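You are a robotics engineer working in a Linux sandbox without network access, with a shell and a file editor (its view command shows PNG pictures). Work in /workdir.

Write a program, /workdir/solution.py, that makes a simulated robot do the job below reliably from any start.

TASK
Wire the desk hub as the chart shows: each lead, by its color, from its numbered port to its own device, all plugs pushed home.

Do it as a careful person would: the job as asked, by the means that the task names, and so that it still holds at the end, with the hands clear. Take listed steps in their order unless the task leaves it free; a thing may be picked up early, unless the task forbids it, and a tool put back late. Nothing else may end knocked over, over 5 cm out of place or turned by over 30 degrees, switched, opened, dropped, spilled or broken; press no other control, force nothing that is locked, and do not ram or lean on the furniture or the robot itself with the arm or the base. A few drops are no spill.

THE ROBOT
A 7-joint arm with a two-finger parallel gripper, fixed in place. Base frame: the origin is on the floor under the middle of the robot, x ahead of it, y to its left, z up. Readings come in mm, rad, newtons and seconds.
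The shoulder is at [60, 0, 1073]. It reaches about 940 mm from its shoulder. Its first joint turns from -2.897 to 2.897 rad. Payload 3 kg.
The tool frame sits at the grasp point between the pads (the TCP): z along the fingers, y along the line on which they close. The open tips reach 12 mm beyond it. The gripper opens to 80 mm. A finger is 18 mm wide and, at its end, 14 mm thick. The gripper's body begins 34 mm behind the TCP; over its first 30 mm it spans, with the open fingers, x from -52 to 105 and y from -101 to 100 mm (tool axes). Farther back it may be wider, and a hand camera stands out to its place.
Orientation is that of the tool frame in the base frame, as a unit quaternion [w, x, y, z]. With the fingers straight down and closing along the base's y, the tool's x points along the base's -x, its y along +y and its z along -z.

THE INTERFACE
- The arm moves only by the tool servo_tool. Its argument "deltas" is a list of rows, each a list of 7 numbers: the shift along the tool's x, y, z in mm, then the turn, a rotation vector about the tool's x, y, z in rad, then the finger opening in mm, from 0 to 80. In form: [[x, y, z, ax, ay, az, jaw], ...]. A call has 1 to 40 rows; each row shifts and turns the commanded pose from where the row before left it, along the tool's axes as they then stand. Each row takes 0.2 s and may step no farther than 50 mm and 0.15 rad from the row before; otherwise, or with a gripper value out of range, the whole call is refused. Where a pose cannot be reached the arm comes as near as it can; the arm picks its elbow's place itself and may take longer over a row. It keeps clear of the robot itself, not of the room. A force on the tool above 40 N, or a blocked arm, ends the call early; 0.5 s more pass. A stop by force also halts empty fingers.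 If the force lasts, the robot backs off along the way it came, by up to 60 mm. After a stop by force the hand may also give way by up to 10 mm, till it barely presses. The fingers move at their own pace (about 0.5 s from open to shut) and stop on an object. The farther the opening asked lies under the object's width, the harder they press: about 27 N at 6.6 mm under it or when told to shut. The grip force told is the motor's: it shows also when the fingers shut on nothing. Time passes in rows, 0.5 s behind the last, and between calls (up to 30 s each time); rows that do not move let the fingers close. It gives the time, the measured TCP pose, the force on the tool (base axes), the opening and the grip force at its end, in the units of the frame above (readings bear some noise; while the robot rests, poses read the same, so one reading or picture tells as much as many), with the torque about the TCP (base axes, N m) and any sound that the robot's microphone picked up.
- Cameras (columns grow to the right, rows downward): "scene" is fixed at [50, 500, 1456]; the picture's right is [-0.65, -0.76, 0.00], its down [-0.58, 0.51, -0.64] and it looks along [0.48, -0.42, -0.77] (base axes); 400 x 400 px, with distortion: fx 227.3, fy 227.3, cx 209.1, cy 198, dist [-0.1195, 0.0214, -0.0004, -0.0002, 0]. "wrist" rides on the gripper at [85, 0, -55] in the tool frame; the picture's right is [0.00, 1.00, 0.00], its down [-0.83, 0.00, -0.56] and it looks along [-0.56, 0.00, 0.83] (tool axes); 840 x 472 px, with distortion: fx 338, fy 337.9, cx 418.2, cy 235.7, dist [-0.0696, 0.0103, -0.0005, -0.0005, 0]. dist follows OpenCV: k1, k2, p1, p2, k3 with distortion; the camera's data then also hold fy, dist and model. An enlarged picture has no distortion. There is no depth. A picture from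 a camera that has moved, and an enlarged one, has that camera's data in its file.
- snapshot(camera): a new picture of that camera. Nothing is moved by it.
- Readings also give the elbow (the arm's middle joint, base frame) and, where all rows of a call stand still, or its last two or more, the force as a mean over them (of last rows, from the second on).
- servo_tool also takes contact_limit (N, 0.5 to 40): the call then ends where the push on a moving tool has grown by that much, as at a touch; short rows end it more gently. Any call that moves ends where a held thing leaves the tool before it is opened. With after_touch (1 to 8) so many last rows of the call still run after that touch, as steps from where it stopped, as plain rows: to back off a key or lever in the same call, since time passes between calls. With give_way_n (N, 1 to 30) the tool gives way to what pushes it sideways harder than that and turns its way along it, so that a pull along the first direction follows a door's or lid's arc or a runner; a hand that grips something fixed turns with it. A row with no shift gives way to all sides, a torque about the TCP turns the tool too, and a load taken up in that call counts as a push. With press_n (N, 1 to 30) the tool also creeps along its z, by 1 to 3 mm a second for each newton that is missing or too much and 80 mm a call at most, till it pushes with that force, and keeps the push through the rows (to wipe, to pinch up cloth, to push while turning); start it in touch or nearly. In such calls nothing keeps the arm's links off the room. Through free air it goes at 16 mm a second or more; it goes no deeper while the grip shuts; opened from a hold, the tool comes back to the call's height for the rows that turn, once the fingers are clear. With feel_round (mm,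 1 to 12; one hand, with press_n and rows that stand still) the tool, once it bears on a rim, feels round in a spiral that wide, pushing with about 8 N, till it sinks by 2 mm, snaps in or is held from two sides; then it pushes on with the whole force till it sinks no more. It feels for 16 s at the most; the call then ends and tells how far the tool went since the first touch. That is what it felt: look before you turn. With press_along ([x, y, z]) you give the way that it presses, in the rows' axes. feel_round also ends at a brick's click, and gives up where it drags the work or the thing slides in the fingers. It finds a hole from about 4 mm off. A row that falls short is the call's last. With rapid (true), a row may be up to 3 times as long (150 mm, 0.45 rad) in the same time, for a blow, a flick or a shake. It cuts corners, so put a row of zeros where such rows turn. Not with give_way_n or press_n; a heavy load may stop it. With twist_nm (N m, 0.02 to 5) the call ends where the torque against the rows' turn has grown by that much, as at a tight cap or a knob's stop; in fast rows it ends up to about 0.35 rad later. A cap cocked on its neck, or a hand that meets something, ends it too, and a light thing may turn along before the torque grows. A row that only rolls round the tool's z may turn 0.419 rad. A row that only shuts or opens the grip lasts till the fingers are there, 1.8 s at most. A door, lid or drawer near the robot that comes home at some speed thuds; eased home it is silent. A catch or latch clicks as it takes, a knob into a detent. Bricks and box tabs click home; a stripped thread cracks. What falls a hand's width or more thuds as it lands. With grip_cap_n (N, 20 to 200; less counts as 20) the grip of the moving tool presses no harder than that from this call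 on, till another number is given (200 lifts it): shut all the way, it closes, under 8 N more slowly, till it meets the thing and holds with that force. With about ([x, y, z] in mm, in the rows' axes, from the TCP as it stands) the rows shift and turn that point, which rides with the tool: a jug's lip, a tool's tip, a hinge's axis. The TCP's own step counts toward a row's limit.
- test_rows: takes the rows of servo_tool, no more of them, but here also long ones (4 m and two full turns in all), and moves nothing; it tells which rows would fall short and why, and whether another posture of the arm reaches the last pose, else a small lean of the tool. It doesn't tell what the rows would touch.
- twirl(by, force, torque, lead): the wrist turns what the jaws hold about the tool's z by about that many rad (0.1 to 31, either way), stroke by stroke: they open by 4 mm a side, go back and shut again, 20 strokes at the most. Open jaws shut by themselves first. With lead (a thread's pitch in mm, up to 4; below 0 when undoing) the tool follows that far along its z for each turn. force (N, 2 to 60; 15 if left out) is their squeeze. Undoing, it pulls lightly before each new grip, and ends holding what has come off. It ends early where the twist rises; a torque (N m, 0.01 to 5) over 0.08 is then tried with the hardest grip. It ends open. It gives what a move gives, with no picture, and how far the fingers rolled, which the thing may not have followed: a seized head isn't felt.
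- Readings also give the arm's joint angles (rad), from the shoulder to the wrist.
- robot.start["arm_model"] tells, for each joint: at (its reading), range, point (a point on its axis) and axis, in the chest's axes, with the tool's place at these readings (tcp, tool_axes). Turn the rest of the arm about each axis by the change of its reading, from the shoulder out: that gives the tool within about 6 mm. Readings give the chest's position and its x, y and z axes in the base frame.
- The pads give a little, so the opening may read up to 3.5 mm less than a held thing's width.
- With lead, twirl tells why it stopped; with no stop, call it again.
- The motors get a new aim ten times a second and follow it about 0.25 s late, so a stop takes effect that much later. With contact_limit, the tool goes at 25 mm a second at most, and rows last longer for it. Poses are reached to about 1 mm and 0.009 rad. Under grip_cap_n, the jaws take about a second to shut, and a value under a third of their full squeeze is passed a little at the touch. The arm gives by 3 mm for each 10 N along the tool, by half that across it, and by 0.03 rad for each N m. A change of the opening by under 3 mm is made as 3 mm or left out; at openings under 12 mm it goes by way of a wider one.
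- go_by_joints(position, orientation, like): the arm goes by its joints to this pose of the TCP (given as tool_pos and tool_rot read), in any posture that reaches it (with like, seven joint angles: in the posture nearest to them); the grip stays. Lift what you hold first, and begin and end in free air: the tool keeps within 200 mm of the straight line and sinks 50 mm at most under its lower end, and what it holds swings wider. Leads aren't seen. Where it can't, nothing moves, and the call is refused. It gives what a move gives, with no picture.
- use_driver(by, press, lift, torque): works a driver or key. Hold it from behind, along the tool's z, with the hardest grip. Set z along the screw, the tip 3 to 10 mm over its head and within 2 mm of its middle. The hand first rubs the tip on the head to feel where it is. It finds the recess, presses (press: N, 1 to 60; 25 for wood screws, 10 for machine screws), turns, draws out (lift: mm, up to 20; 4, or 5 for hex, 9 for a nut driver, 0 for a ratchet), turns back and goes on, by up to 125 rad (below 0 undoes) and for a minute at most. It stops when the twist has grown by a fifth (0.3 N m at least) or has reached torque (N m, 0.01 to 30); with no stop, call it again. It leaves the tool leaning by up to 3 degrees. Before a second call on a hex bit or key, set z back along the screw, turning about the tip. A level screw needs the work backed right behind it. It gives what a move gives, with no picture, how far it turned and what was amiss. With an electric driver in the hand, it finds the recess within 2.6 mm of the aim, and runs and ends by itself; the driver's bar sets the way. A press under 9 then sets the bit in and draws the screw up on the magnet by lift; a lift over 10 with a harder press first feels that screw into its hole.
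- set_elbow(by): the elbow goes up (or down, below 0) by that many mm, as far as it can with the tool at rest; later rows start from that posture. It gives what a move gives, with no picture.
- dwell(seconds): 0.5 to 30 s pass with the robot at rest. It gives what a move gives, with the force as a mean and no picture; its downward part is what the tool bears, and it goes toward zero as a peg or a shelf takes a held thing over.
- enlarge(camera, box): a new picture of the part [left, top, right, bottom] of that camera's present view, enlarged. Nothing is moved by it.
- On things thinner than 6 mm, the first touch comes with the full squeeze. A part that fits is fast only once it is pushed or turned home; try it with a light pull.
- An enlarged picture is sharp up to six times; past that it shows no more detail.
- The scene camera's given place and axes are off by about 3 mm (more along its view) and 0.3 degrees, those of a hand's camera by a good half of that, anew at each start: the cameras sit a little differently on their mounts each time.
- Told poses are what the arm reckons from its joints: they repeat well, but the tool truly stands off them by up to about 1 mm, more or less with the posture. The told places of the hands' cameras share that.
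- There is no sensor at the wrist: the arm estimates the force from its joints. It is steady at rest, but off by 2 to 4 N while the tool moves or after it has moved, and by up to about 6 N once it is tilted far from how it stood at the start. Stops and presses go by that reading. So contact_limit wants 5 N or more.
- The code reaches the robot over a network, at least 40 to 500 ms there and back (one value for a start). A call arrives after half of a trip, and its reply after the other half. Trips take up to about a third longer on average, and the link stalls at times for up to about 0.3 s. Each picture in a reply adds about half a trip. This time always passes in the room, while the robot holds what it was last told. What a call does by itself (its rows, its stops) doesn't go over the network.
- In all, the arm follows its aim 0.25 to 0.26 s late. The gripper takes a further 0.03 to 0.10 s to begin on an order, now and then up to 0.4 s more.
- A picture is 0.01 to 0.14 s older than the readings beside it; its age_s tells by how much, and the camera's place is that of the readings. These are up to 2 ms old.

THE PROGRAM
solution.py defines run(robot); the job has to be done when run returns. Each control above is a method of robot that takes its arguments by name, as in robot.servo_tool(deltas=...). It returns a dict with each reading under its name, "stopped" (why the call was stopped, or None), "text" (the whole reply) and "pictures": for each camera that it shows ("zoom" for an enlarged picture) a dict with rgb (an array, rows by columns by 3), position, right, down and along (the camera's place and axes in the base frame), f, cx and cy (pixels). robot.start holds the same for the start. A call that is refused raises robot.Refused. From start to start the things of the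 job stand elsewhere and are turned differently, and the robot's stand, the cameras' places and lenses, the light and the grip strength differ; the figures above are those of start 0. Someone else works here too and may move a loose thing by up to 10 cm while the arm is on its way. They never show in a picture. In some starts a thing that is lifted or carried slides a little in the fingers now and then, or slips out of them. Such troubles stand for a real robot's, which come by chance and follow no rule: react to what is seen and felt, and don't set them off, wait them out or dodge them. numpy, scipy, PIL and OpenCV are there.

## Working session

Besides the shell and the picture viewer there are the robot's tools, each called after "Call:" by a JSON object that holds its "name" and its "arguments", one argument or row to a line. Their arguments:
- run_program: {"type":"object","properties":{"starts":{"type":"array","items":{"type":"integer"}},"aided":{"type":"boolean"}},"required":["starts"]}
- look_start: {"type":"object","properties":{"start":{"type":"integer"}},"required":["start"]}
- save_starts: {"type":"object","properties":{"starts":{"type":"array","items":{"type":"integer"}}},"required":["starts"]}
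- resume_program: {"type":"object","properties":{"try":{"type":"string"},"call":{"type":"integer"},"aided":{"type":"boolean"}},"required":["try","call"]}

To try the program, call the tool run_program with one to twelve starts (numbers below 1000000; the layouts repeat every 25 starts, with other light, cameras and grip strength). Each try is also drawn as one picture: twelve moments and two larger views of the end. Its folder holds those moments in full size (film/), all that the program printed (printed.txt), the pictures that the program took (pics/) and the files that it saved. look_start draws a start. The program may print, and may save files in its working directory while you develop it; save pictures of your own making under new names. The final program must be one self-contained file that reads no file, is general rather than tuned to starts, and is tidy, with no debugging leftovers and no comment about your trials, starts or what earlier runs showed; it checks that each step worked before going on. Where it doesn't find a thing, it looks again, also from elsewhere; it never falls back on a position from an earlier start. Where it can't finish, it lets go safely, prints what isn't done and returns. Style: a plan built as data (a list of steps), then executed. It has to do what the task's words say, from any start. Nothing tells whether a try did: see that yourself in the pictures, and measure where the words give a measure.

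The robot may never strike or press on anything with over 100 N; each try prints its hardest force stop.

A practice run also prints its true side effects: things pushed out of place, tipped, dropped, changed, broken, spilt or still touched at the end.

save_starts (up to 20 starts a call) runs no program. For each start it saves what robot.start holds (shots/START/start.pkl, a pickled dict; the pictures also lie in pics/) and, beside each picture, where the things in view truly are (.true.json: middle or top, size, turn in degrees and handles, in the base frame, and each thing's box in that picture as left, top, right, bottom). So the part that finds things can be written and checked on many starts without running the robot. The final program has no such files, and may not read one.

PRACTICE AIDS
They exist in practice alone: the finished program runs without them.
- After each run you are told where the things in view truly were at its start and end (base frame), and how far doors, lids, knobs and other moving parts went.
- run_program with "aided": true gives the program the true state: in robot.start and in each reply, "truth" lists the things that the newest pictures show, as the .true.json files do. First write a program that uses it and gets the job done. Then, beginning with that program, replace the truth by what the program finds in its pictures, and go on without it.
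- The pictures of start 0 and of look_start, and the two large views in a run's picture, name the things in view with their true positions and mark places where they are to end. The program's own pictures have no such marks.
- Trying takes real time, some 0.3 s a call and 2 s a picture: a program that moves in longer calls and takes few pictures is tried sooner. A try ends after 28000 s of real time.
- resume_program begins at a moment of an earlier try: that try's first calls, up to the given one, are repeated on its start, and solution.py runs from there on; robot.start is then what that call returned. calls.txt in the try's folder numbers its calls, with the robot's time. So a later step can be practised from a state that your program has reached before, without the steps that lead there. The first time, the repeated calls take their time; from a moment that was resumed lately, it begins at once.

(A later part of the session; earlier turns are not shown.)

```bash
cd /workdir && cat src/z_dev.py; cat exp7.py; cat build.sh; cat lg.sh; ls; ls tries 2>/dev/null | tail -15
```

```text
# ================= development logging (not part of the final program)
import pickle, time, traceback
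_run = run


def run(robot):
    out = open('log.txt', 'w'); data = []; st = dict(n=0, job=None, truth={})
    np.set_printoptions(precision=1, suppress=True, linewidth=250)
    def P(*a): print(*a, file=out); out.flush()
    def fmt(v):
        if isinstance(v, Pose): return f'{v.p}@{np.degrees(v.yaw):.0f}'
        if isinstance(v, Plug): return f'Plug({v.color} {fmt(v.pose)} w{v.width:.1f} m{v.misfit:.3f} roll{np.degrees(np.arcsin(v.pose.R[2,1])):.0f} pitch{np.degrees(np.arcsin(v.pose.R[2,0])):.0f})'
        if isinstance(v, Hold): return f'Hold(b{v.back:.1f} a{v.above:.1f} t{v.tilt:.1f} y{np.degrees(v.yaw):.0f})'
        if isinstance(v, SetAside): return f'{fmt(v.step)} to {fmt(v.place)}'
        if isinstance(v, Shift): return f'[{fmt(v.start)} {fmt(v.end)}] cost {v.cost:.1f}'
        if callable(v): return ''
        if isinstance(v, Connect): return v.color + '>' + v.socket.name.replace(' ', '')
        if isinstance(v, Socket): return v.name
        if isinstance(v, np.ndarray): return str(v) if v.size < 7 else f'arr{v.shape}'
        if isinstance(v, (list, tuple)): return '[' + ' '.join(fmt(x) for x in v[:24]) + ']'
        if isinstance(v, dict): return '{' + ' '.join(f'{fmt(k)}:{fmt(x)}' for k, x in v.items()) + '}'
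        if isinstance(v, (LeadView, View)): return f'v{getattr(getattr(v, "view", v), "n", "")}'
        if isinstance(v, (Job, Arm, DeskMap)): return ''
        if isinstance(v, (float, np.floating)): return f'{v:.2f}'
        return str(v)
    class Proxy:
        def __getattr__(self, name):
            f = getattr(robot, name)
            if name in ('start', 'Refused'): return f
            def call(**kw):
                try: r = f(**kw)
                except robot.Refused as e:
                    P('      REFUSED', name, e); raise
                st['n'] += 1; arm = st['job'].arm
                for t in r.get('truth') or []: st['truth'][t['name']] = (st['n'], t)
                if 'tool_pos' in r:
                    F = arm.frame.R.T @ r['force']; p = arm.frame.inverse().apply(r['tool_pos'])
                    opts = {k: v for k, v in kw.items() if k in ('contact_limit', 'feel_round', 'press_n')}
                    q = np.array(r['joint angles'])
                    if name != 'go_by_joints' or r['stopped'] or r.get('heard') or abs(q[2]) > .8:
                        P(f"      #{st['n']} t{r['clock']:.0f} {name[:5]} p{p} F{F} w{r['width']} {opts or ''} {r.get('heard') or ''} {(r['stopped'] or '')[:110]}", f'q{q}' if abs(q[2]) > .8 else '')
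                elif 'pictures' in r:
                    data.append(dict(n=st['n'], kind=name, frame=(arm.frame.p, arm.frame.R), mount=(arm.mount.p, arm.mount.R), tool=(arm.pose.p, arm.pose.R), width=arm.width, truth=r.get('truth'), ctx=dict(st.get('ctx', {}))))
                return r
            return call
    def draw(desk, plug, cord, hands, label, k=1.0):
        im = np.zeros(desk.own.shape[:2] + (3,), np.uint8) + np.uint8(np.clip(desk._room, 0, 48) * 1.2)[..., None]
        im[desk.foreign.any(-1)] = (150, 150, 150); im[desk.foreign[..., 4:].any(-1)] = (255, 255, 255); im[desk.own.any(-1)] = (160, 80, 0); im[desk.own[..., :2].any(-1)] = (255, 160, 0)
        im = cv2.resize(im, None, fx=MAP_CELL * k, fy=MAP_CELL * k, interpolation=cv2.INTER_NEAREST)
        poly = lambda pts, c, cl=True: cv2.polylines(im, [np.int32(((np.asarray(pts)[..., :2] - desk.low) * k)[..., ::-1])], cl, c, 1)
        if cord is not None: poly(cord, (255, 0, 0), False)
        poly(plug.apply([[0, 8, 0], [0, -8, 0], [-29.5, -8, 0], [-29.5, 8, 0]]), (255, 0, 255))
        for (pose, o), c in zip(hands, ((0, 255, 0), (0, 200, 255))):
            for sg in (-1, 1): poly(pose.apply([[a, sg * b, 12] for a, b in ((-9, o / 2), (9, o / 2), (9, o / 2 + 14), (-9, o / 2 + 14))]), c)
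        im = np.ascontiguousarray(im[::-1, ::-1]); cv2.putText(im, label, (4, im.shape[0] - 6), 0, .45, (255, 255, 0), 1)
        data.append(dict(n=st['n'], kind='map' if cord is not None else 'gripmap', png=cv2.imencode('.png', im[:, :, ::-1])[1]))
    def wrap_fn(owner, name):
        f = getattr(owner, name) if owner else globals()[name]
        def g(*a, **k):
            loud = name in LOUD
            if name == 'connect' and a[0].arm.reading['clock'] > 1800: raise TimeoutError('dev time limit')
            if name in ('connect', 'set_aside'): st['step'] = getattr(a[1], 'step', a[1])
            if loud: P(f'{"" if name in ("connect", "set_aside") else "  "}> #{st["n"]} {name}', fmt(a))
            if name == 'plug_in': st['ctx'] = dict(color=a[1].color, socket=a[1].socket.name, hold=(a[2].back, a[2].above, a[2].tilt))
            r = f(*a, **k); extra = ''
            if name == 'sight_socket':
                if len(a) > 2: P('    socket off', None if r is None else r - a[1].centre)
                return r
            if name == 'round_plug': st['desk'] = a[0]; return r
            if name == 'choose_pull':
                extra = f'limit {a[6]:.1f}'; sl = st.pop('slide', None); u = r or sl
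                draw(a[1], a[2], a[3], [(h, 16 if r else 0) for h in ((u.start, u.end) if u else ())], f'{st["n"]} {fmt(st["step"])} pull {r and round(r.cost, 1)} slide {sl and round(sl.cost, 1)}')
            if name == 'choose_slide': st['slide'] = r
            if name == 'choose_grip':
                draw(st['desk'], a[1], None, [(a[1] @ r[0].hand, r[1])] if r[0] else [], f'{st["n"]} {fmt(st["step"])}')
            if name == 'stand_out':
                P('    seat', a[1], a[2].name, np.round(raw[name].info, 2).tolist()); return r
            if name == 'fit_held_plug':
                b, s = raw[name].info; extra = f'slip {b[:3]} pitch {np.degrees(b[3]):.1f} edges {s.min():.2f}'
            P(f'  < #{st["n"]} {name}', fmt(a[1:3]) if name in ('note_plugs',) else '', '->', fmt(r), extra)
            if name == 'measure_rig': P('  rig', fmt(a[0].arm.frame), 'mount', a[0].arm.mount.p)
            if name == 'locate':
                nm = f'{a[1].color} {a[1].socket.end} plug'
                if nm in st['truth']:
                    n, t = st['truth'][nm]; fr = a[0].arm.frame
                    if r[0]: P(f'    truth #{n} in plug axes', r[0].pose.inverse().apply(fr.inverse().apply(t['centre'])), 'dyaw', round(np.degrees(wrap(np.radians(t.get('yaw', 0) + 90) - fr.yaw - r[0].pose.yaw)), 1), 'tilt', t.get('tilt'))
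                    else: P(f'    truth #{n} at', fr.inverse().apply(t['centre']))
                if r[0]: data.append(dict(n=st['n'], kind='locate', color=a[1].color, plug=(r[0].pose.p, r[0].pose.R, r[0].width)))
            return r
        if owner: setattr(owner, name, g)
        else: raw[name] = f; g.__dict__ = f.__dict__; globals()[name] = g
    LOUD = ('connect', 'plug_in', 'lay_down', 'survey', 'turn_over', 'reseat', 'pull', 'slide', 'set_aside'); raw = {}
    for name in ('find_rig', 'measure_rig', 'read_wiring', 'survey', 'note_plugs', 'locate', 'connect', 'grasp', 'is_still_there', 'pull', 'slide', 'way_over', 'lay_down', 'plug_in', 'push_home', 'check_seats', 'line_up', 'reseat', 'turn_over', 'carry', 'set_aside'):
        if hasattr(Job, name): wrap_fn(Job, name)
    wrap_fn(DeskMap, 'round_plug')
    for name in ('choose_grip', 'choose_pull', 'choose_slide', 'free_place', 'is_covered', 'fit_held_plug', 'sight_socket', 'stand_out', 'spot_hub', 'search_rig', 'make_plan'):
        if name in globals(): wrap_fn(None, name)
    init = Job.__init__
    def init2(self, r): init(self, r); st['job'] = self
    Job.__init__ = init2
    pic = Arm.picture
    def pic2(self, box=None):
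        v = pic(self, box); v.n = st['n']; return v
    Arm.picture = pic2
    t0 = time.process_time()
    try: _run(Proxy())
    except TimeoutError: print('DEV TIME LIMIT', [str(s) for s in st['job'].seated].__len__())
    except Exception:
        P(traceback.format_exc()); print('CRASH', traceback.format_exc()[-400:])
    finally:
        P('cpu', time.process_time() - t0, 'sounds', dict(st['job'].arm.sounds)); pickle.dump(data, open('log.pkl', 'wb'))
def run(robot):
    out=open('log.txt','w'); np.set_printoptions(precision=1,suppress=True)
    def P(*a): print(*a,file=out); out.flush()
    job=Job(robot); arm=job.arm; job.find_rig(); job.survey([-255])
    def truth(key):
        for t in robot.snapshot(camera='wrist')['truth']:
            if t['name']==f'{key[0]} {key[1]} plug': return arm.frame.inverse().apply(t['centre']),round(np.degrees(wrap(np.radians(t['yaw']+90)-arm.frame.yaw))),t['tilt']
    keys=[k for k in job.plugs if job.plugs[k].pose.p[0]<-50]
    tests=[(0,0,None,(-50,0),0),(0,0,8,(-50,0),0),(0,0,8,(0,40),0),(0,0,8,(-30,-20),35),(70,0,8,(-50,0),0),(0,20,8,(-50,0),0),(70,15,None,(-40,20),-35),(0,20,None,(0,40),0),(0,0,5,(-50,0),0),(0,10,12,(-40,0),30)]
    for key,(dyaw,tilt,press,shift,turn) in zip(keys,tests):
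        pl=job.plugs[key]; m=middle_of(pl.pose); job.look_from(m[0]-100,m[1],205,m[0]); a=truth(key)
        if a is None: continue
        m=a[0]; yaw=np.radians(a[1]+dyaw)
        low=m[:2]-(12*np.sin(np.radians(tilt))-(9*np.cos(np.radians(tilt)) if tilt else 0))*unit(yaw)
        hand=hand_pose([*low,11+deepest(tilt)-.9],yaw,tilt)
        if not has_access(arm,hand,0,()): P(key,'no access'); continue
        job.hover(hand,0); arm.move(hand.shifted(z=8),within=1.2); f0=arm.force
        arm.push(hand.shifted(z=-5),step=1.5,contact_limit=6); P(key,(dyaw,tilt,press,shift,turn),'touch dz',round(arm.pose.p[2]-hand.p[2],1),arm.force-f0,arm.width)
        pivot=level_pose([*m[:2],0]); goal=level_pose([*(m[:2]+shift),0],np.radians(turn))@pivot.inverse()@arm.aim
        if press: arm.push(goal,step=4,press_n=press,press_along=(arm.aim.R.T@[0,0,-1]).tolist())
        else: arm.push(goal.shifted(z=-.7),step=4)
        P('   end dz',round(arm.pose.p[2]-hand.p[2],1),arm.force-f0,(arm.reading['stopped'] or '')[:80])
        arm._aim=arm._measured(); arm.move(arm.aim.shifted(z=30),step=10); arm.move(arm.aim.shifted(z=110)); arm.set_jaw(80)
        job.look_from(m[0]-120,m[1],205,m[0]); b=truth(key)
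        P('   moved',b[0]-a[0],'turned',b[1]-a[1],'tilt',a[2],b[2])
#!/bin/bash
# build.sh [final]
cd /workdir; cat src/a_base.py src/b_rig.py src/b2_fit.py src/c_chart.py src/d_leads.py src/d2_hand.py src/d3_map.py src/e_arm.py src/f_grip.py src/g_job.py > solution.py
[ "$1" = final ] || cat src/z_dev.py >> solution.py
python3 -c "import ast;ast.parse(open('solution.py').read())" && wc -l solution.py
#!/bin/bash
# lg.sh RUN from to : log lines between call numbers
awk -v a=$2 -v b=$3 '{ if (match($0,/#[0-9]+/)) n=substr($0,RSTART+1,RLENGTH-1)+0; if ($1!="truth") m=n; if (m>=a && m<=b) print }' runs/$1/log.txt | cut -c1-${4:-200}
build.sh
dev.py
e1.py
ed.py
exp1.py
exp2.py
exp3.py
exp4.py
exp5.py
exp6.py
exp7.py
explib.py
held.pkl
ik.py
lg.sh
lib0.py
mont.py
mp.py
pics
pv.py
rigs.pkl
runs
shots
show.py
show2.py
sm.py
solution.py
src
src_010
src_011
src_014
src_015
src_017
start0
swing.pkl
t1.py
t10.py
t11.py
t12.py
t13.py
t14.py
t15.py
t16.py
t16b.py
t17.py
t18.py
t2.py
t3.py
t4.py
t5.py
t6.py
t7.py
t8.py
t9.py
t_chart.py
t_chart0.py
t_hue.py
t_mask.py
t_plug.py
t_rig.py
t_seg.py
t_spot.py
tab.py
tmp_a.py
view
```

```bash
cd /workdir && ls runs | tail -14; for r in runs/017*; do echo == $r; grep -A14 -E '^  > #[0-9]+ slide' $r/log.txt | grep -E 'slide|contact_limit|press_n' | cut -c1-230; done
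```

```text
015_start9
016_start13
017_start1
017_start11
017_start12
017_start13
017_start15
017_start16
017_start2
017_start3
017_start5
017_start6
017_start7
017_start8
== runs/017_start1
  > #119 slide [ [[-225.    78.7   25.1]@88 [-225.   103.1   25.1]@88] cost 7.2]
      #124 t207 servo p[-224.3   78.3   24.7] F[-1.6  0.9  2.6] w0.0 {'contact_limit': 6}  stopped in row 10: the force on the tool changed by as much as was asked; the commanded pose now lies on the r 
      #125 t209 servo p[-222.8   82.    26. ] F[0.  0.4 1.4] w0.0 {'press_n': 9}  stopped in row 3: the force on the tool passed its limit at 41 N (the readings are from after the stop); the c 
  < #129 slide  -> [1.8 2.7 0.7]@-0 
  > #142 slide [ [[-223.8   80.1   25.6]@89 [-236.   104.5   25.6]@89] cost 10.0]
      #147 t247 servo p[-222.8   80.1   24.5] F[-0.6 -0.9  6.4] w0.0 {'contact_limit': 6}   
      #148 t249 servo p[-235.5  105.2   20.3] F[-0.6 -1.6  1.1] w0.0 {'press_n': 9}   
  < #152 slide  -> [-9.6 20.6 -4.3]@-0 
  > #397 slide [ [[ -31.4 -122.    25.7]@-0 [-141.1 -231.8   25.7]@-0] cost 4.4]
      #402 t716 servo p[ -31.3 -122.8   25.6] F[ 0.3 -0.6  3.3] w0.0 {'contact_limit': 6}  stopped in row 10: the force on the tool changed by as much as was asked; the commanded pose now lies on the r 
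      #403 t725 servo p[-138.5 -228.6   14.7] F[3.3 6.7 7.9] w0.0 {'press_n': 9}   
  < #408 slide  -> [-87.8 -87.4  -9. ]@-0 
== runs/017_start11
  > #208 slide [ [[-148.1   94.6   23.3]@15 [-196.9   70.2   23.3]@15] cost 1.3]
      #212 t322 servo p[-148.6   94.7   23.3] F[-0.2 -0.9 -0.6] w0.0 {'contact_limit': 6}  stopped in row 10: the force on the tool changed by as much as was asked; the commanded pose now lies on the r 
      #213 t325 servo p[-193.6   70.5   23.2] F[4.  2.7 9.7] w0.0 {'press_n': 9}   
  < #218 slide  -> [-37.2 -19.7  -0. ]@-0 
== runs/017_start12
  > #118 slide [ [[-112.6  -14.5   26.5]@81 [-185.8  -75.5   26.5]@81] cost 3.3]
      #123 t176 servo p[-112.7  -14.3   25.2] F[-1.6  0.4  2.6] w0.0 {'contact_limit': 6}  stopped in row 10: the force on the tool changed by as much as was asked; the commanded pose now lies on the r 
      #124 t177 servo p[-121.1  -22.2   24.8] F[-0.4  0.2  2.9] w0.0 {'press_n': 9}  stopped in row 5: the force on the tool passed its limit at 42 N (the readings are from after the stop); the c 
  < #128 slide  -> [-7.  -6.3 -1.3]@-0 
  > #141 slide [ [[-116.2  -14.9   23.7]@-11 [-189.3  -63.7   23.7]@-11] cost 5.7]
      #145 t208 servo p[-116.   -14.6   23.3] F[-1.5 -0.5  0.6] w0.0 {'contact_limit': 6}  stopped in row 11: the force on the tool changed by as much as was asked; the commanded pose now lies on the r 
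      #146 t213 servo p[-186.6  -62.7   23.4] F[1.6 1.8 8.1] w0.0 {'press_n': 9}   
  < #151 slide  -> [-57.7 -39.2  -0.2]@-0 
  > #408 slide [ [[-113.6  -57.8   36.1]@-42 [-125.8   27.6   36.1]@-42] cost 5.1]
      #412 t620 servo p[-112.6  -57.5   35.7] F[ 0.1 -0.8  1.9] w0.0 {'contact_limit': 6}  stopped in row 11: the force on the tool changed by as much as was asked; the commanded pose now lies on the r 
      #413 t625 servo p[-123.1   19.3   23.4] F[-1.5 -1.5  0.9] w0.1 {'press_n': 9}  stopped in row 22: the force on the tool passed its limit at 78 N (the readings are from after the stop); the  
  < #417 slide  -> [ -7.8  63.2 -10.4]@-0 
== runs/017_start13
  > #117 slide [ [[-89.9 151.9  24.9]@18 [-175.2  261.7   24.9]@18] cost 7.3]
      #121 t157 servo p[-89.9 152.2  24.4] F[ 1.8 -2.2  1. ] w0.0 {'contact_limit': 6}   
      #122 t159 servo p[-104.   170.5   24.5] F[ 1.  -0.4  2. ] w0.0 {'press_n': 9}  stopped in row 8: the force on the tool passed its limit at 40 N (the readings are from after the stop); the c 
  < #126 slide  -> [-11.6  15.2  -0.3]@-0 
== runs/017_start15
  > #91 slide [ [[-140.8  154.4   25.4]@35 [-116.5  203.1   25.4]@35] cost 4.8]
      #95 t142 servo p[-140.9  154.8   25.2] F[-1.7  0.7  1.9] w0.0 {'contact_limit': 6}  stopped in row 10: the force on the tool changed by as much as was asked; the commanded pose now lies on the r 
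      #96 t145 servo p[-115.3  201.6   24.8] F[-3.6 -4.5  9.3] w0.0 {'press_n': 9}   
  < #101 slide  -> [20.9 38.7 -0.5]@-0 
  > #420 slide [ [[ -21.7 -123.5   26.3]@-0 [-143.6 -184.5   26.3]@-0] cost 3.8]
      #425 t654 servo p[ -21.8 -123.4   25.9] F[-0.5  0.4  2.1] w0.0 {'contact_limit': 6}  stopped in row 11: the force on the tool changed by as much as was asked; the commanded pose now lies on the r 
      #426 t662 servo p[-141.7 -182.    26. ] F[2.9 1.9 7.6] w0.0 {'press_n': 9}   
  < #431 slide  -> [-98.4 -48.   -0.3]@-0 
== runs/017_start16
== runs/017_start2
  > #118 slide [ [[-201.6 -251.4   25. ]@-69 [-226.  -214.9   25. ]@-69] cost 1.8]
      #123 t184 servo p[-201.7 -252.    24.8] F[0.6 0.6 4.1] w0.0 {'contact_limit': 6}  stopped in row 10: the force on the tool changed by as much as was asked; the commanded pose now lies on the r 
      #124 t186 servo p[-225.4 -217.2   24.6] F[ 2.  -4.8  7.7] w0.0 {'press_n': 9}   
  < #129 slide  -> [-19.5  28.1  -0.4]@-0 
  > #148 slide [ [[-180.3 -307.6   25.4]@-72 [-216.9 -307.6   25.4]@-72] cost 9.1]
      #153 t228 servo p[-180.6 -307.9   24.6] F[-1.9  1.6  7.7] w0.0 {'contact_limit': 6}   
      #154 t230 servo p[-214.3 -308.3   24.4] F[4.6 0.5 8.7] w0.0 {'press_n': 9}   
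  < #159 slide  -> [-27.9  -0.6  -0.8]@-0 
== runs/017_start3
== runs/017_start5
== runs/017_start6
  > #144 slide [ [[-141.8  -20.2   25.2]@-81 [-202.7  -56.8   25.2]@-81] cost 2.1]
      #149 t251 servo p[-141.5  -19.8   24.9] F[-0.1  0.2  1.5] w0.0 {'contact_limit': 6}  stopped in row 10: the force on the tool changed by as much as was asked; the commanded pose now lies on the r 
      #150 t256 servo p[-201.8  -55.4   24.9] F[2.1 3.1 9.4] w0.0 {'press_n': 9}   
  < #155 slide  -> [-49.2 -28.9  -0.3]@-0 
== runs/017_start7
  > #210 slide [ [[-101.2  -30.2   24.8]@-0 [-137.8  -54.6   24.8]@-0] cost 3.4]
      #214 t375 servo p[-101.3  -31.    25.4] F[ 0.1 -0.7  1. ] w0.0 {'contact_limit': 6}  stopped in row 10: the force on the tool changed by as much as was asked; the commanded pose now lies on the r 
      #215 t378 servo p[-135.8  -53.6   25.5] F[1.2 1.7 5.2] w0.0 {'press_n': 9}   
  < #220 slide  -> [-28.4 -19.2   0.6]@-0 
  > #443 slide [ [[-144.1  -14.4   25.9]@27 [-192.9  -26.6   25.9]@27] cost 10.6]
      #447 t786 servo p[-143.3  -13.8   25.5] F[-0.8  1.   2.6] w0.0 {'contact_limit': 6}  stopped in row 11: the force on the tool changed by as much as was asked; the commanded pose now lies on the r 
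      #448 t788 servo p[-151.8  -15.6   25.3] F[-0.3  1.1  2.2] w0.0 {'press_n': 9}  stopped in row 5: the force on the tool passed its limit at 40 N (the readings are from after the stop); the c 
  < #452 slide  -> [-6.3 -1.  -0.5]@-0 
  > #464 slide [ [[-151.   -14.5   25.8]@24 [-199.8  -26.6   25.8]@24] cost 15.4]
      #468 t824 servo p[-151.3  -13.8   25.5] F[-0.   1.1  2.4] w0.0 {'contact_limit': 6}  stopped in row 11: the force on the tool changed by as much as was asked; the commanded pose now lies on the r 
      #469 t825 servo p[-161.1  -16.4   25.5] F[0.2 0.9 1.7] w0.2 {'press_n': 9}  stopped in row 5: the force on the tool passed its limit at 51 N (the readings are from after the stop); the c 
  < #473 slide  -> [-8.2 -1.6 -0.3]@-0 
  > #508 slide [ [[-157.8  -13.6   26. ]@22 [-194.4  -25.8   26. ]@22] cost 18.7]
      #512 t900 servo p[-157.1  -13.7   25.7] F[-0.2  0.6  1.5] w0.0 {'contact_limit': 6}  stopped in row 11: the force on the tool changed by as much as was asked; the commanded pose now lies on the r 
      #513 t902 servo p[-193.4  -25.3   14.2] F[2.4 0.7 3.5] w0.0 {'press_n': 9}   
  < #517 slide  -> [-29.2  -9.6  -9.7]@-0 
== runs/017_start8
  > #198 slide [ [[-156.9   66.9   25.4]@-71 [-205.7  103.5   25.4]@-71] cost 2.9]
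      #203 t286 servo p[-156.5   66.8   24.7] F[-1.7 -1.   0.4] w0.0 {'contact_limit': 6}  stopped in row 10: the force on the tool changed by as much as was asked; the commanded pose now lies on the r 
      #204 t289 servo p[-204.8  104.    21. ] F[-2.7  0.1  0.9] w0.0 {'press_n': 9}   
  < #208 slide  -> [-39.3  30.4  -3.6]@-0 
  > #246 slide [ [[-86.2  44.3  23.6]@-14 [-135.    68.7   23.6]@-14] cost 3.9]
      #250 t349 servo p[-85.9  45.1  22.9] F[-1.8  0.6  3.4] w0.0 {'contact_limit': 6}  stopped in row 10: the force on the tool changed by as much as was asked; the commanded pose now lies on the r 
      #251 t352 servo p[-131.9   67.8   22.9] F[ 4.3 -2.5  6.7] w0.0 {'press_n': 9}   
  < #256 slide  -> [-37.5  19.3  -0.5]@-0 
  > #448 slide [ [[-140.8  279.3   25. ]@-21 [-250.5  218.4   25. ]@-21] cost 4.7]
      #452 t657 servo p[-139.8  278.8   24.6] F[-1.8 -2.   1.4] w0.0 {'contact_limit': 6}  stopped in row 11: the force on the tool changed by as much as was asked; the commanded pose now lies on the r 
      #453 t658 servo p[-142.7  277.3   24.8] F[-0.4 -3.   0.8] w0.2 {'press_n': 9}  stopped in row 3: the force on the tool passed its limit at 40 N (the readings are from after the stop); the c 
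  < #457 slide  -> [-1.5 -1.7 -0.1]@-0 
  > #544 slide [ [[ -59.2 -293.6   23.1]@-23 [-168.9 -281.4   23.1]@-23] cost 2.3]
      #548 t807 servo p[ -58.8 -293.6   22.9] F[-0.9 -2.6  1.1] w0.0 {'contact_limit': 6}  stopped in row 11: the force on the tool changed by as much as was asked; the commanded pose now lies on the r 
      #549 t814 servo p[-169.2 -281.    15.5] F[-0.5 -1.6  0.6] w0.0 {'press_n': 9}   
  < #553 slide  -> [-90.2  10.3  -6.2]@-0 
  > #732 slide [ [[-119.7 -108.5   24.2]@-56 [-119.7 -132.9   24.2]@-56] cost 10.0]
      #737 t1138 servo p[-120.3 -108.    24.8] F[-0.4 -2.6 -0.9] w0.0 {'contact_limit': 6}  stopped in row 10: the force on the tool changed by as much as was asked; the commanded pose now lies on the r 
      #738 t1140 servo p[-119.2 -112.1   23.6] F[-0.8 -1.  -0.4] w0.0 {'press_n': 9}  stopped in row 3: the force on the tool passed its limit at 40 N (the readings are from after the stop); the c 
  < #742 slide  -> [ 0.4 -2.9 -0.4]@-0 
  > #754 slide [ [[-106.4 -143.3   23.5]@-0 [-118.6 -118.9   23.5]@-0] cost 9.6]
      #758 t1168 servo p[-106.8 -144.2   22.9] F[ 0.2 -1.8 -0.4] w0.0 {'contact_limit': 6}  stopped in row 11: the force on the tool changed by as much as was asked; the commanded pose now lies on the r 
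      #759 t1171 servo p[-116.6 -123.    22.9] F[ 1.8 -8.1 11.9] w0.0 {'press_n': 9}   
  < #764 slide  -> [-8.3 16.6 -0.5]@-0 
  > #801 slide [ [[-110.1 -103.1   24.8]@-21 [-146.7  -66.6   24.8]@-21] cost 2.1]
      #805 t1244 servo p[-109.4 -103.2   24.9] F[-0.5 -1.9  0.1] w0.0 {'contact_limit': 6}  stopped in row 11: the force on the tool changed by as much as was asked; the commanded pose now lies on the r 
      #806 t1246 servo p[-118.7  -92.8   24.8] F[-1.4 -2.   0.3] w0.0 {'press_n': 9}  stopped in row 6: the force on the tool passed its limit at 56 N (the readings are from after the stop); the c 
  < #810 slide  -> [-7.   8.5  0.1]@-0 
  > #822 slide [ [[-112.3  -97.9   23.3]@-14 [-136.6  -73.5   23.3]@-14] cost 4.5]
      #826 t1273 servo p[-112.2  -98.2   23.1] F[ 0.4 -1.6 -0.7] w0.0 {'contact_limit': 6}  stopped in row 11: the force on the tool changed by as much as was asked; the commanded pose now lies on the r 
      #827 t1276 servo p[-134.6  -75.3   22.8] F[ 1.6 -5.9  9.8] w0.0 {'press_n': 9}   
  < #832 slide  -> [-18.4  18.5  -0.4]@-0 
  > #906 slide [ [[-94.8 367.9  23.1]@-9 [-131.4  355.7   23.1]@-9] cost 0.8]
      #910 t1405 servo p[-94.7 367.9  22.9] F[ 0.1 -3.1 -0.4] w0.0 {'contact_limit': 6}  stopped in row 11: the force on the tool changed by as much as was asked; the commanded pose now lies on the r 
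      #911 t1408 servo p[-127.8  356.8   23. ] F[ 5.9 -0.2  8.9] w0.0 {'press_n': 9}   
  < #916 slide  -> [-27.1  -9.1  -0.1]@-0 
  > #1088 slide [ [[-247.2 -145.4   25. ]@-10 [-247.2 -169.8   25. ]@-10] cost 0.6]
      #1092 t1667 servo p[-247.1 -145.1   28.9] F[ 0.5 -2.3 -0.5] w0.0 {'contact_limit': 6}  stopped in row 8: the force on the tool changed by as much as was asked; the commanded pose now lies on the ro 
      #1093 t1669 servo p[-246.9 -168.7   28.9] F[1.  1.8 6.4] w0.0 {'press_n': 9}   
  < #1098 slide  -> [  0.2 -19.1   3.2]@-0 
```

```bash
cd /workdir && cat runs/016*/log.txt | cut -c1-200
```

```text
('orange', 'wide') (0, 0, None, (-50, 0), 0) touch dz -0.4 [ 0.4 -0.   0.5] 0.0
   end dz -0.5 [3.7 1.  3. ] 
   moved [-29.   -2.1   0. ] turned -6 tilt 90 90
('orange', 'small') (0, 0, 8, (-50, 0), 0) touch dz 0.0 [ 1.1 -0.5  0.9] 0.0
   end dz -0.1 [7.1 1.5 8.8] 
   moved [-42.4  -2.8   0. ] turned 0 tilt 90 90
('green', 'wide') (0, 0, 8, (0, 40), 0) touch dz -0.1 [-1.2  0.6  3.5] 0.0
   end dz -0.2 [ 0.7 -3.4  7.5] 
   moved [ 2.1 29.   0. ] turned 5 tilt 90 90
('green', 'small') (0, 0, 8, (-30, -20), 35) touch dz -0.1 [-0.6 -1.1  1.9] 0.0
   end dz -0.1 [ 4.7 -0.3 11.9] 
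   moved [-22.6 -15.5   0. ] turned 7 tilt 90 90
('white', 'small') (70, 15, None, (-40, 20), -35) touch dz -0.4 [-0.6 -1.1  0.2] 0.0
   end dz -1.1 [-0.2 -0.6 -1.3] 
   moved [-4.9  0.7  0. ] turned -3 tilt 90 90
('white', 'wide') (0, 20, None, (0, 40), 0) touch dz -0.1 [ 0.9  0.1 -2.1] 0.0
   end dz 0.1 [ 0.8 -1.2 -2.4] 
   moved [-8.4 45.3  0. ] turned 15 tilt 90 90
```

```bash
cd /workdir && python3 sm.py 017 8 | cut -c1-260 | tail -42
```

```text
208 white>port2~to(-151,100) (-175,94,6@29 m.003) b20t20y0 w16.2 lay_down x
228 white>port2~to(-151,100) (-151,100,5@18 m.003) OK
234 red>port1~to(-106,51) (-72,40,6@-14 m.003) b17t20y0 CROWD3 SLIDE#246 [-86,44@-14 -135,68 c3.9 x
256 red>port1~to(-106,51) (-111,60,6@-13 m.004) OK
262 orange>VIDEO~to(-46,-135) (-39,-70,6@-23 m.004) b20t20y0 w13.1 lay_down x
281 orange>VIDEO~to(-46,-135) (-48,-137,6@-29 m.003) OK
287 orange>port6~to(-76,-50) (-20,-14,6@-26 m.004) b20t25y12 w16.3 lay_down x
306 orange>port6~to(-76,-50) (-74,-58,6@-39 m.004) OK
312 orange>VIDEO (-53,-135,6@-32 m.004) b20t20y0 w13.1 OK
341 orange>port6 (-56,-40,6@-1 m.004) b20t20y0 w16.2 OK
370 red>DRIVE (-67,99,6@-20 m.003) b20t29y0 w13.1 OK
400 red>port1 (-121,58,6@-56 m.003) b20t20y0 w16.2 OK
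430 white>LIGHT (-130,291,5@69 m.002) b30t4y-12 CROWD13 SLIDE#448 [-140,279@-21 -250,218@-21] c4.7 STOP#453 x
457 white>LIGHT (-133,293,5@75 m.003) b30t4y-12 CROWD12 PULL#469 [-203,197@9 -282,100 c5.3 w2.9 x
480 white>LIGHT (-173,162,5@34 m.003) b26t20y0 w13.1 OK
505 white>port2 (-117,112,5@15 m.004) b30t4y0 w16.2 cov OK
531 green>port4 (-46,-299,5@-23 m.004) b17t29y0 CROWD4 SLIDE#544 [-59,-293@-23 -168,-281 c2.3 x
553 green>port4 (-131,-282,7@102 m.078) ERR[-14.2,-0.1,0.4,179.4] b17t25y-26 CROWD2 w16.3 H[0,0.4,1.4,p6,e0.60] MISS H[0,0.1,2.3,p4,e0.58] feel MISS H[2,-0.5,7.0,p-1,e0.15] ASKEW lay_down x
598 green>port4 (-150,-181,8@-117 m.022) b30t4y0 w17.0 H[7,0.5,-2.2,p16,e0.10] ASKEW lay_down x
630 green>port4 survey NOTFOUND true[-119.6   -6.5    9.7] x
661 green>port4 survey NOTFOUND true[-119.6   -6.5    9.7] x
   seats #694 green>port4:None
694 green>MIC (-109,-327,6@-90 m.003) b20t20y0 w13.4 H[-1,0.2,0.8,p4,e0.75] OK
720 blue>FAN (-111,-95,5@34 m.007) b30t29y12 CROWD21 SLIDE#732 [-119,-108@-56 -119,-132 c10.0 STOP#738 x
742 blue>FAN (-92,-142,6@7 m.004) b28t29y0 CROWD13 SLIDE#754 [-106,-143@-0 -118,-118 c9.6 x
764 blue>FAN (-101,-117,6@22 m.003) b28t29y0 w13.1 OK
789 blue>port5 (-99,-92,6@69 m.004) b15t9y0 CROWD25 SLIDE#801 [-110,-103@-21 -146,-66 c2.1 STOP#806 x
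810 blue>port5 (-109,-84,6@76 m.003) b17t29y12 CROWD10 SLIDE#822 [-112,-97@-14 -136,-73 c4.5 x
832 blue>port5 (-130,-64,6@87 m.003) b20t20y0 w16.2 OK
860 yellow>port3 (-35,294,6@-10 m.003) b20t29y0 CROWD2 w16.2 OK
893 yellow>CARDS (-92,382,5@81 m.003) b17t29y-26 CROWD3 SLIDE#906 [-94,367@-9 -131,355 c0.8 x
916 yellow>CARDS (-122,371,6@83 m.003) b20t20y0 w13.1 OK
942 green>port4 survey NOTFOUND true[-192.4 -126.     8.7] PULL#973 [-190,-209@70 -182,-246 c4.3 w2.4 x
985 green>port4 survey (-176,-157,9@6 m.104) b23t4y0 CROWD6 w10.6 turn_over x
1036 green>port4 (-214,-134,8@45 m.074) b28t14y0 CROWD2 w10.6 turn_over x
1055 green>port4 (-236,-128,8@78 m.056) ERR[-14.4,0.6,0.8,176.7] b30t4y-12 w10.9 turn_over x
1075 green>port4 (-244,-131,7@80 m.051) ERR[-14.6,1.6,0.4,157.5] b30t4y0 SLIDE#1088 [-247,-145@-10 -247,-169@-10] c0.6 x
   seats #1107 green>port4:None
1107 green>port4 (-244,-151,8@84 m.047) ERR[-13.8,1.1,0.3,157.6] b30t4y0 CROWD2 w10.6 turn_over x
1128 green>port4 (-267,-148,8@92 m.052) ERR[-14.4,1.2,1.1,177.0] b30t4y0 CROWD2 w10.6 turn_over x
1149 green>port4 (-274,-148,8@98 m.050) ERR[-14.5,-0.,0.2,177.3] b30t4y-12 w10.6 turn_over x
1170 green>port4 (-278,-164,8@120 m.054) ERR[-14.3,0.7,0.9,86.1] NOGRIP PULL#1183 [-215,-211@-62 -193,-248 c3.4 w2.6 x
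```

```bash
cd /workdir && ./lg.sh 017_start8 555 690 190
```

```text
  < #559 note_plugs [[v555 v557 v559] green] -> {[green small]:Plug(green [ -93.7 -342.2    5.3]@-35 w14.1 m0.019 roll-3 pitch-2) [green wide]:Plug(green [-131.  -282.5    7. ]@102 w17.2 m0.
  < #559 locate  -> [Plug(green [-131.  -282.5    7. ]@102 w17.2 m0.078 roll4 pitch-1) [v555 v557 v559]] 
    truth #559 in plug axes [-14.2  -0.1   0.4] dyaw 179.4 tilt 96
  < #559 choose_grip  -> [Hold(b17.0 a10.1 t25.0 y-26) 33.69 1.98] 
      #562 t830 servo p[-126.9 -299.2   80. ] F[-1.4 -1.7  0.5] w33.6    
  < #563 is_still_there  -> True 
      #564 t832 servo p[-127.5 -299.2   31.7] F[ 0.4 -2.4  1. ] w33.6    
      #565 t834 servo p[-127.7 -299.9   17.6] F[-0.7 -1.   3.2] w33.8 {'contact_limit': 6}   
      #566 t835 servo p[-127.9 -300.2   17.6] F[-1.8 -1.6  3. ] w16.3    
  < #566 grasp  -> True 
  < #566 is_covered  -> False 
  > #566 plug_in [ green>port4 Hold(b17.9 a12.1 t25.0 y0)]
  < #566 way_over  -> [[-127.6 -299.2   88. ]@76 [-116.4 -228.6  190. ]@57 [-105.3 -158.1  190. ]@38 [-94.1 -87.5 190. ]@19 [-82.9 -17.  129.4]@0 [-82.9 -17.   88. ]@-0] 
      #567 t836 servo p[-128.  -299.9   28.8] F[-1.1 -2.5 -1.5] w16.3 {'contact_limit': 9.0}   
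      #568 t839 servo p[-127.7 -299.7   87.6] F[-0.5 -1.3 -0.2] w16.3 {'contact_limit': 9.0}   
      #569 t845 servo p[-116.9 -229.3  190. ] F[-0.2 -1.5 -0.5] w16.3 {'contact_limit': 9.0}   
      #570 t848 servo p[-105.5 -159.   190.2] F[-0.6 -1.1  0.7] w16.3 {'contact_limit': 9.0}   
      #571 t852 servo p[-93.8 -87.4 190.5] F[-0.4 -2.2 -1.4] w16.3 {'contact_limit': 9.0}   
      #572 t857 servo p[-83.5 -16.9 130.2] F[-1.6 -1.9  0.6] w16.3 {'contact_limit': 9.0}   
      #573 t859 servo p[-82.9 -17.   88.1] F[-1.  -1.6  0.4] w16.3 {'contact_limit': 9.0}   
      #574 t861 servo p[-50.5 -16.6  71.1] F[-1.  -0.8 -0.4] w16.3 {'contact_limit': 9.0}   
  < #574 carry  -> True 
      #575 t863 servo p[-50.3 -17.6  40.8] F[-0.8 -0.2  0.8] w16.3 {'contact_limit': 9.0}   
  < #575 carry  -> True 
  < #576 fit_held_plug  -> [-31.8 -17.4  29.8]@-0 slip [0.5 0.4 1.4] pitch 6.3 edges 0.60
    socket off [0.  0.5 0.2]
  < #576 line_up  -> [-19.6 -17.   45.1]@0 
      #577 t865 servo p[-33.8 -17.7  46.1] F[-5.2 -1.1  0. ] w16.3    
      #578 t866 servo p[-32.8 -17.1  45.6] F[-4.8 -1.6  1.1] w16.3    
      #579 t869 servo p[-29.7 -17.5  44.9] F[-3.  -1.6  1. ] w16.3 {'contact_limit': np.float64(32.0)}  stopped in row 9: the force on the tool changed by as much as was asked; the commanded
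      #580 t871 servo p[-28.8 -17.9  44.3] F[-2.1 -1.3 -1.3] w16.3 {'contact_limit': 32}  stopped in row 8: the force on the tool changed by as much as was asked; the commanded pose now lies
  < #580 push_home  -> False 
      #581 t873 servo p[-53.6 -17.5  44.2] F[ 0.4 -0.6  0.8] w16.3    
      #582 t874 servo p[-51.1 -16.   40.7] F[-0.8  0.1 -0.8] w16.3 {'contact_limit': 9.0}   
  < #582 carry  -> True 
  < #583 fit_held_plug  -> [-32.8 -16.   30.4]@-0 slip [0.3 0.1 2.3] pitch 4.1 edges 0.58
    socket off [0.  0.5 0.3]
  < #583 line_up  -> [-19.  -16.8  45.1]@0 
      #584 t876 servo p[-31.9 -17.2  45. ] F[-1.6 -0.7 -0.8] w16.3    
      #585 t894 servo p[-27.7 -20.3  41.3] F[-10.7   0.2  -1.4] w16.2 {'press_n': 10, 'feel_round': 4.5}   
      #586 t896 servo p[-27.5 -20.4  41.6] F[-5.5 -0.4  0. ] w16.2 {'contact_limit': np.float64(22.878102452354312)}  stopped in row 6: the force on the tool changed by as much as was asked;
      #587 t898 servo p[-27.3 -20.4  41.2] F[-4.7 -0.7 -0.5] w16.2 {'contact_limit': np.float64(28.040134344529157)}  stopped in row 7: the force on the tool changed by as much as was asked;
  < #587 push_home  -> False 
      #588 t900 servo p[-51.7 -19.9  41.3] F[-0.8 -0.4 -0.1] w16.2    
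      #589 t901 servo p[-50.7 -16.3  41.9] F[-1.1 -0.5  0.1] w16.2 {'contact_limit': 9.0}   
  < #589 carry  -> True 
  < #590 fit_held_plug  -> [-31.  -16.6  36.5]@0 slip [ 1.7 -0.5  7. ] pitch -0.7 edges 0.15
    socket off None
  < #590 line_up  -> None 
      #591 t904 servo p[-80.6 -17.1  60.7] F[-0.2 -1.6 -0.1] w16.2 {'contact_limit': 9.0}   
  < #591 plug_in  -> False 
  < #591 free_place  -> [-105.2 -170.     5.5]@-0 
  > #591 lay_down [ green>port4 Hold(b17.9 a12.1 t25.0 y0) [-105.2 -170.     5.5]@-0 88.00]
      #592 t906 servo p[-80.6 -16.5  88. ] F[-1.9 -0.6  0.3] w16.2 {'contact_limit': 9.0}   
      #593 t913 servo p[-123.4 -169.8   88.2] F[-0.9 -0.9 -0.9] w16.2 {'contact_limit': 9.0}   
  < #593 carry  -> True 
      #594 t917 servo p[-123.2 -170.1   17.9] F[-0.6 -1.3  1.3] w16.2 {'contact_limit': 6}   
      #595 t919 servo p[-123.2 -170.1   17.9] F[-0.8 -1.2  0.7] w24.2    
      #596 t920 servo p[-123.8 -169.8   48.6] F[-1.1 -1.8 -0.7] w24.2    
      #597 t922 servo p[-143.7 -170.   149.9] F[-0.1 -1.3 -0.4] w24.2    
      #598 t923 servo p[-143.5 -170.   149.9] F[-0.3 -1.4 -0.2] w79.8    
  < #598 lay_down  -> None 
  < #598 connect  -> False 
> #598 connect [ green>port4]
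  < #604 note_plugs [[v600 v602 v604] green] -> {[green small]:Plug(green [-126.1 -342.6    5.9]@-90 w13.7 m0.005 roll-2 pitch-2) [green wide]:Plug(green [-150.2 -180.6    7.8]@-117 w17.1 m0
  < #604 locate  -> [Plug(green [-150.2 -180.6    7.8]@-117 w17.1 m0.022 roll-4 pitch-11) [v600 v602 v604]] 
    truth #604 in plug axes [-15.5   0.2  -1.1] dyaw 0.3 tilt 72
  < #604 choose_grip  -> [Hold(b30.0 a8.0 t4.0 y0) 23.00 0.31] 
      #608 t938 servo p[-136.1 -153.9   78.1] F[-0.4 -1.1 -0.5] w23.0    
  < #609 is_still_there  -> True 
      #610 t939 servo p[-136.7 -154.1   29.7] F[ 0.2 -1.2  0.9] w23.0    
      #611 t942 servo p[-136.7 -154.4   13.6] F[-1.5 -2.1  0.5] w23.0 {'contact_limit': 6}   
      #612 t943 servo p[-136.7 -154.4   13.6] F[-1.6 -2.   0.5] w17.0    
  < #612 grasp  -> True 
  < #612 is_covered  -> False 
  > #612 plug_in [ green>port4 Hold(b29.5 a8.1 t4.0 y0)]
  < #612 way_over  -> [[-136.5 -153.9   88. ]@-117 [-126.  -119.7  190. ]@-88 [-115.5  -85.5  190. ]@-59 [-105.   -51.2  190. ]@-29 [-94.5 -17.  168.3]@0 [-94.5 -17.   88. ]@-0] 
      #613 t944 servo p[-137.1 -153.6   26.9] F[-1.2 -2.2 -1.1] w17.0 {'contact_limit': 9.0}   
      #614 t947 servo p[-136.3 -154.    87.5] F[-0.6 -1.3 -1.4] w17.0 {'contact_limit': 9.0}   
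      #615 t952 servo p[-126.1 -120.   190.3] F[-0.6 -2.3 -1. ] w17.0 {'contact_limit': 9.0}   
      #616 t955 servo p[-115.3  -85.5  189.8] F[-0.1 -2.1 -0.8] w17.0 {'contact_limit': 9.0}   
      #617 t957 servo p[-105.   -51.4  190. ] F[-1.8 -2.8 -1.1] w17.0 {'contact_limit': 9.0}   
      #618 t959 servo p[-94.3 -17.5 168. ] F[-0.7 -2.5  0. ] w17.0 {'contact_limit': 9.0}   
      #619 t963 servo p[-94.6 -17.2  88.3] F[ 0.  -0.8  0.9] w17.0 {'contact_limit': 9.0}   
      #620 t965 servo p[-62.6 -17.4  65.7] F[-0.4 -1.3  0.7] w17.0 {'contact_limit': 9.0}   
  < #620 carry  -> True 
      #621 t967 servo p[-62.2 -17.2  37.3] F[-0.1 -1.6 -0.2] w17.0 {'contact_limit': 9.0}   
  < #621 carry  -> True 
  < #622 fit_held_plug  -> [-25.4 -16.9  26.6]@-0 slip [ 7.3  0.5 -2.2] pitch 15.9 edges 0.10
    socket off None
  < #622 line_up  -> None 
      #623 t970 servo p[-92.2 -16.9  56.8] F[ 0.1 -1.1 -0.8] w17.0 {'contact_limit': 9.0}   
  < #623 plug_in  -> False 
  < #623 free_place  -> [-105.2  -10.     5.5]@-0 
  > #623 lay_down [ green>port4 Hold(b29.5 a8.1 t4.0 y0) [-105.2  -10.     5.5]@-0 88.00]
      #624 t973 servo p[-92.8 -17.6  88.1] F[ 0.4 -1.5 -0.5] w17.0 {'contact_limit': 9.0}   
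      #625 t975 servo p[-134.8  -10.1   88. ] F[-0.8 -2.4 -0.7] w17.0 {'contact_limit': 9.0}   
  < #625 carry  -> True 
      #626 t980 servo p[-135.    -9.7   13.6] F[-1.3 -1.6  0.3] w17.0 {'contact_limit': 6}   
      #627 t981 servo p[-135.1   -9.8   13.6] F[-1.4 -1.7  0.1] w25.0    
      #628 t982 servo p[-135.3   -9.7   44.2] F[-0.8 -1.5 -0.5] w25.0    
      #629 t984 servo p[-155.5   -9.7  149.2] F[-1.3 -1.9 -0.1] w25.0    
      #630 t985 servo p[-155.5   -9.7  149.6] F[-1.3 -1.6  0.2] w80.0    
  < #630 lay_down  -> None 
  < #630 connect  -> False 
> #630 connect [ green>port4]
  < #636 note_plugs [[v632 v634 v636] green] -> {[green small]:Plug(green [-103.7   -9.6    9.8]@-8 w13.5 m0.089 roll16 pitch-1)} 
  > #636 survey [ [-150 -320]]
  < #661 note_plugs [[v639 v641 v643 v645 v647 v649 v651 v653 v655 v657 v659 v661] red] -> {} 
  < #661 note_plugs [[v639 v641 v643 v645 v647 v649 v651 v653 v655 v657 v659 v661] orange] -> {} 
  < #661 note_plugs [[v639 v641 v643 v645 v647 v649 v651 v653 v655 v657 v659 v661] yellow] -> {[yellow wide]:Plug(yellow [-35.2 294.    5.6]@-10 w17.3 m0.005 roll-1 pitch0) [yellow small]:Pl
  < #661 note_plugs [[v639 v641 v643 v645 v647 v649 v651 v653 v655 v657 v659 v661] green] -> {[green small]:Plug(green [-109.4 -327.6    6.3]@-89 w13.5 m0.005 roll-3 pitch-3)} 
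  < #661 note_plugs [[v639 v641 v643 v645 v647 v649 v651 v653 v655 v657 v659 v661] blue] -> {[blue wide]:Plug(blue [-110.   -73.7    6.3]@35 w16.9 m0.023 roll1 pitch-1) [blue small]:Plug(blu
  < #661 note_plugs [[v639 v641 v643 v645 v647 v649 v651 v653 v655 v657 v659 v661] white] -> {} 
  < #661 survey  -> [v639 v641 v643 v645 v647 v649 v651 v653 v655 v657 v659 v661] 
  < #661 locate  -> [None [v639 v641 v643 v645 v647 v649 v651 v653 v655 v657 v659 v661]] 
    truth #661 at [-119.6   -6.5    9.7]
  < #661 choose_pull  -> None limit 18.0
  < #661 connect  -> False 
> #661 connect [ green>port4]
  > #661 survey [ [-150 -320]]
  < #685 note_plugs [[v663 v665 v667 v669 v671 v673 v675 v677 v679 v681 v683 v685] red] -> {} 
  < #685 note_plugs [[v663 v665 v667 v669 v671 v673 v675 v677 v679 v681 v683 v685] orange] -> {} 
  < #685 note_plugs [[v663 v665 v667 v669 v671 v673 v675 v677 v679 v681 v683 v685] yellow] -> {[yellow wide]:Plug(yellow [-35.1 294.2   5.5]@-9 w17.3 m0.005 roll-0 pitch0) [yellow small]:Plu
  < #685 note_plugs [[v663 v665 v667 v669 v671 v673 v675 v677 v679 v681 v683 v685] green] -> {[green small]:Plug(green [-109.6 -327.4    6.4]@-90 w13.5 m0.005 roll-3 pitch-3)} 
  < #685 note_plugs [[v663 v665 v667 v669 v671 v673 v675 v677 v679 v681 v683 v685] blue] -> {[blue wide]:Plug(blue [-110.   -73.7    6.3]@35 w16.9 m0.020 roll1 pitch-2) [blue small]:Plug(blu
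  < #685 note_plugs [[v663 v665 v667 v669 v671 v673 v675 v677 v679 v681 v683 v685] white] -> {} 
  < #685 survey  -> [v663 v665 v667 v669 v671 v673 v675 v677 v679 v681 v683 v685] 
  < #685 locate  -> [None [v663 v665 v667 v669 v671 v673 v675 v677 v679 v681 v683 v685]] 
    truth #685 at [-119.6   -6.5    9.7]
  < #685 choose_pull  -> None limit 24.0
  < #685 connect  -> False 
    seat red DRIVE [0.0, 0.0, 0.04]
    seat white port 2 [2.0, 0.0, 0.01]
    seat white LIGHT [2.0, 0.0, 0.02]
    seat red port 1 [0.5, 0.0, 0.04]
    seat orange port 6 [0.5, 0.0, 0.04]
    seat green port 4 [-2.0, 17.0, 185149586125.18]
    seat orange VIDEO [1.5, 0.0, 0.04]
```

```bash
cd /workdir && cat pv.py | head -30; python3 pv.py 017_start8 2 1.0 535 555 557 559 1040 1111
```

```text
import sys,cv2,numpy as np,glob,os,pickle
# pv.py RUN cols scale n n n ... -> view/a.png (rotated so that faces are at top)
def pics(r):
    e=[x for x in pickle.load(open(f'runs/{r}/log.pkl','rb')) if x['kind'] in('snapshot','enlarge')]
    f=sorted([x for x in glob.glob(f'runs/{r}/pics/*.png') if not os.path.basename(x).startswith('000')],key=lambda s:int(os.path.basename(s).split('_')[0]))
    return {a['n']:(b,a) for a,b in zip(e,f)}
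if __name__=='__main__':
  run,cols,k=sys.argv[1],int(sys.argv[2]),float(sys.argv[3]); ims=[]; cache={}
  for n in sys.argv[4:]:
    r=run
    if ':' in n: r,n=n.split(':'); r=run.split('_')[0]+'_start'+r
    if r not in cache: cache[r]=pics(r)
    n=min(cache[r],key=lambda m:abs(m-int(n))); f=cache[r][n][0]
    im=cv2.imread(f)[::-1,::-1]
    if 'wrist' in f: im=im[110:]
    else: im=cv2.resize(im,None,fx=570/im.shape[1],fy=570/im.shape[1],interpolation=cv2.INTER_AREA)
    im=cv2.resize(im,None,fx=k,fy=k,interpolation=cv2.INTER_AREA if k<1 else cv2.INTER_CUBIC)
    g=130/max(np.median(im),20); im=np.clip(im*min(g,2.5),0,255).astype(np.uint8)
    cv2.putText(im,f'{r.split("start")[1]}:{n}',(4,16),0,.55,(0,255,255),2); ims.append(im)
  h=max(i.shape[0] for i in ims); w=max(i.shape[1] for i in ims)
  ims=[np.pad(i,((0,h-i.shape[0]+2),(0,w-i.shape[1]+2),(0,0)),constant_values=90) for i in ims]
  while len(ims)%cols: ims.append(np.zeros_like(ims[0]))
  cv2.imwrite('view/a.png',np.vstack([np.hstack(ims[i:i+cols]) for i in range(0,len(ims),cols)]))
```

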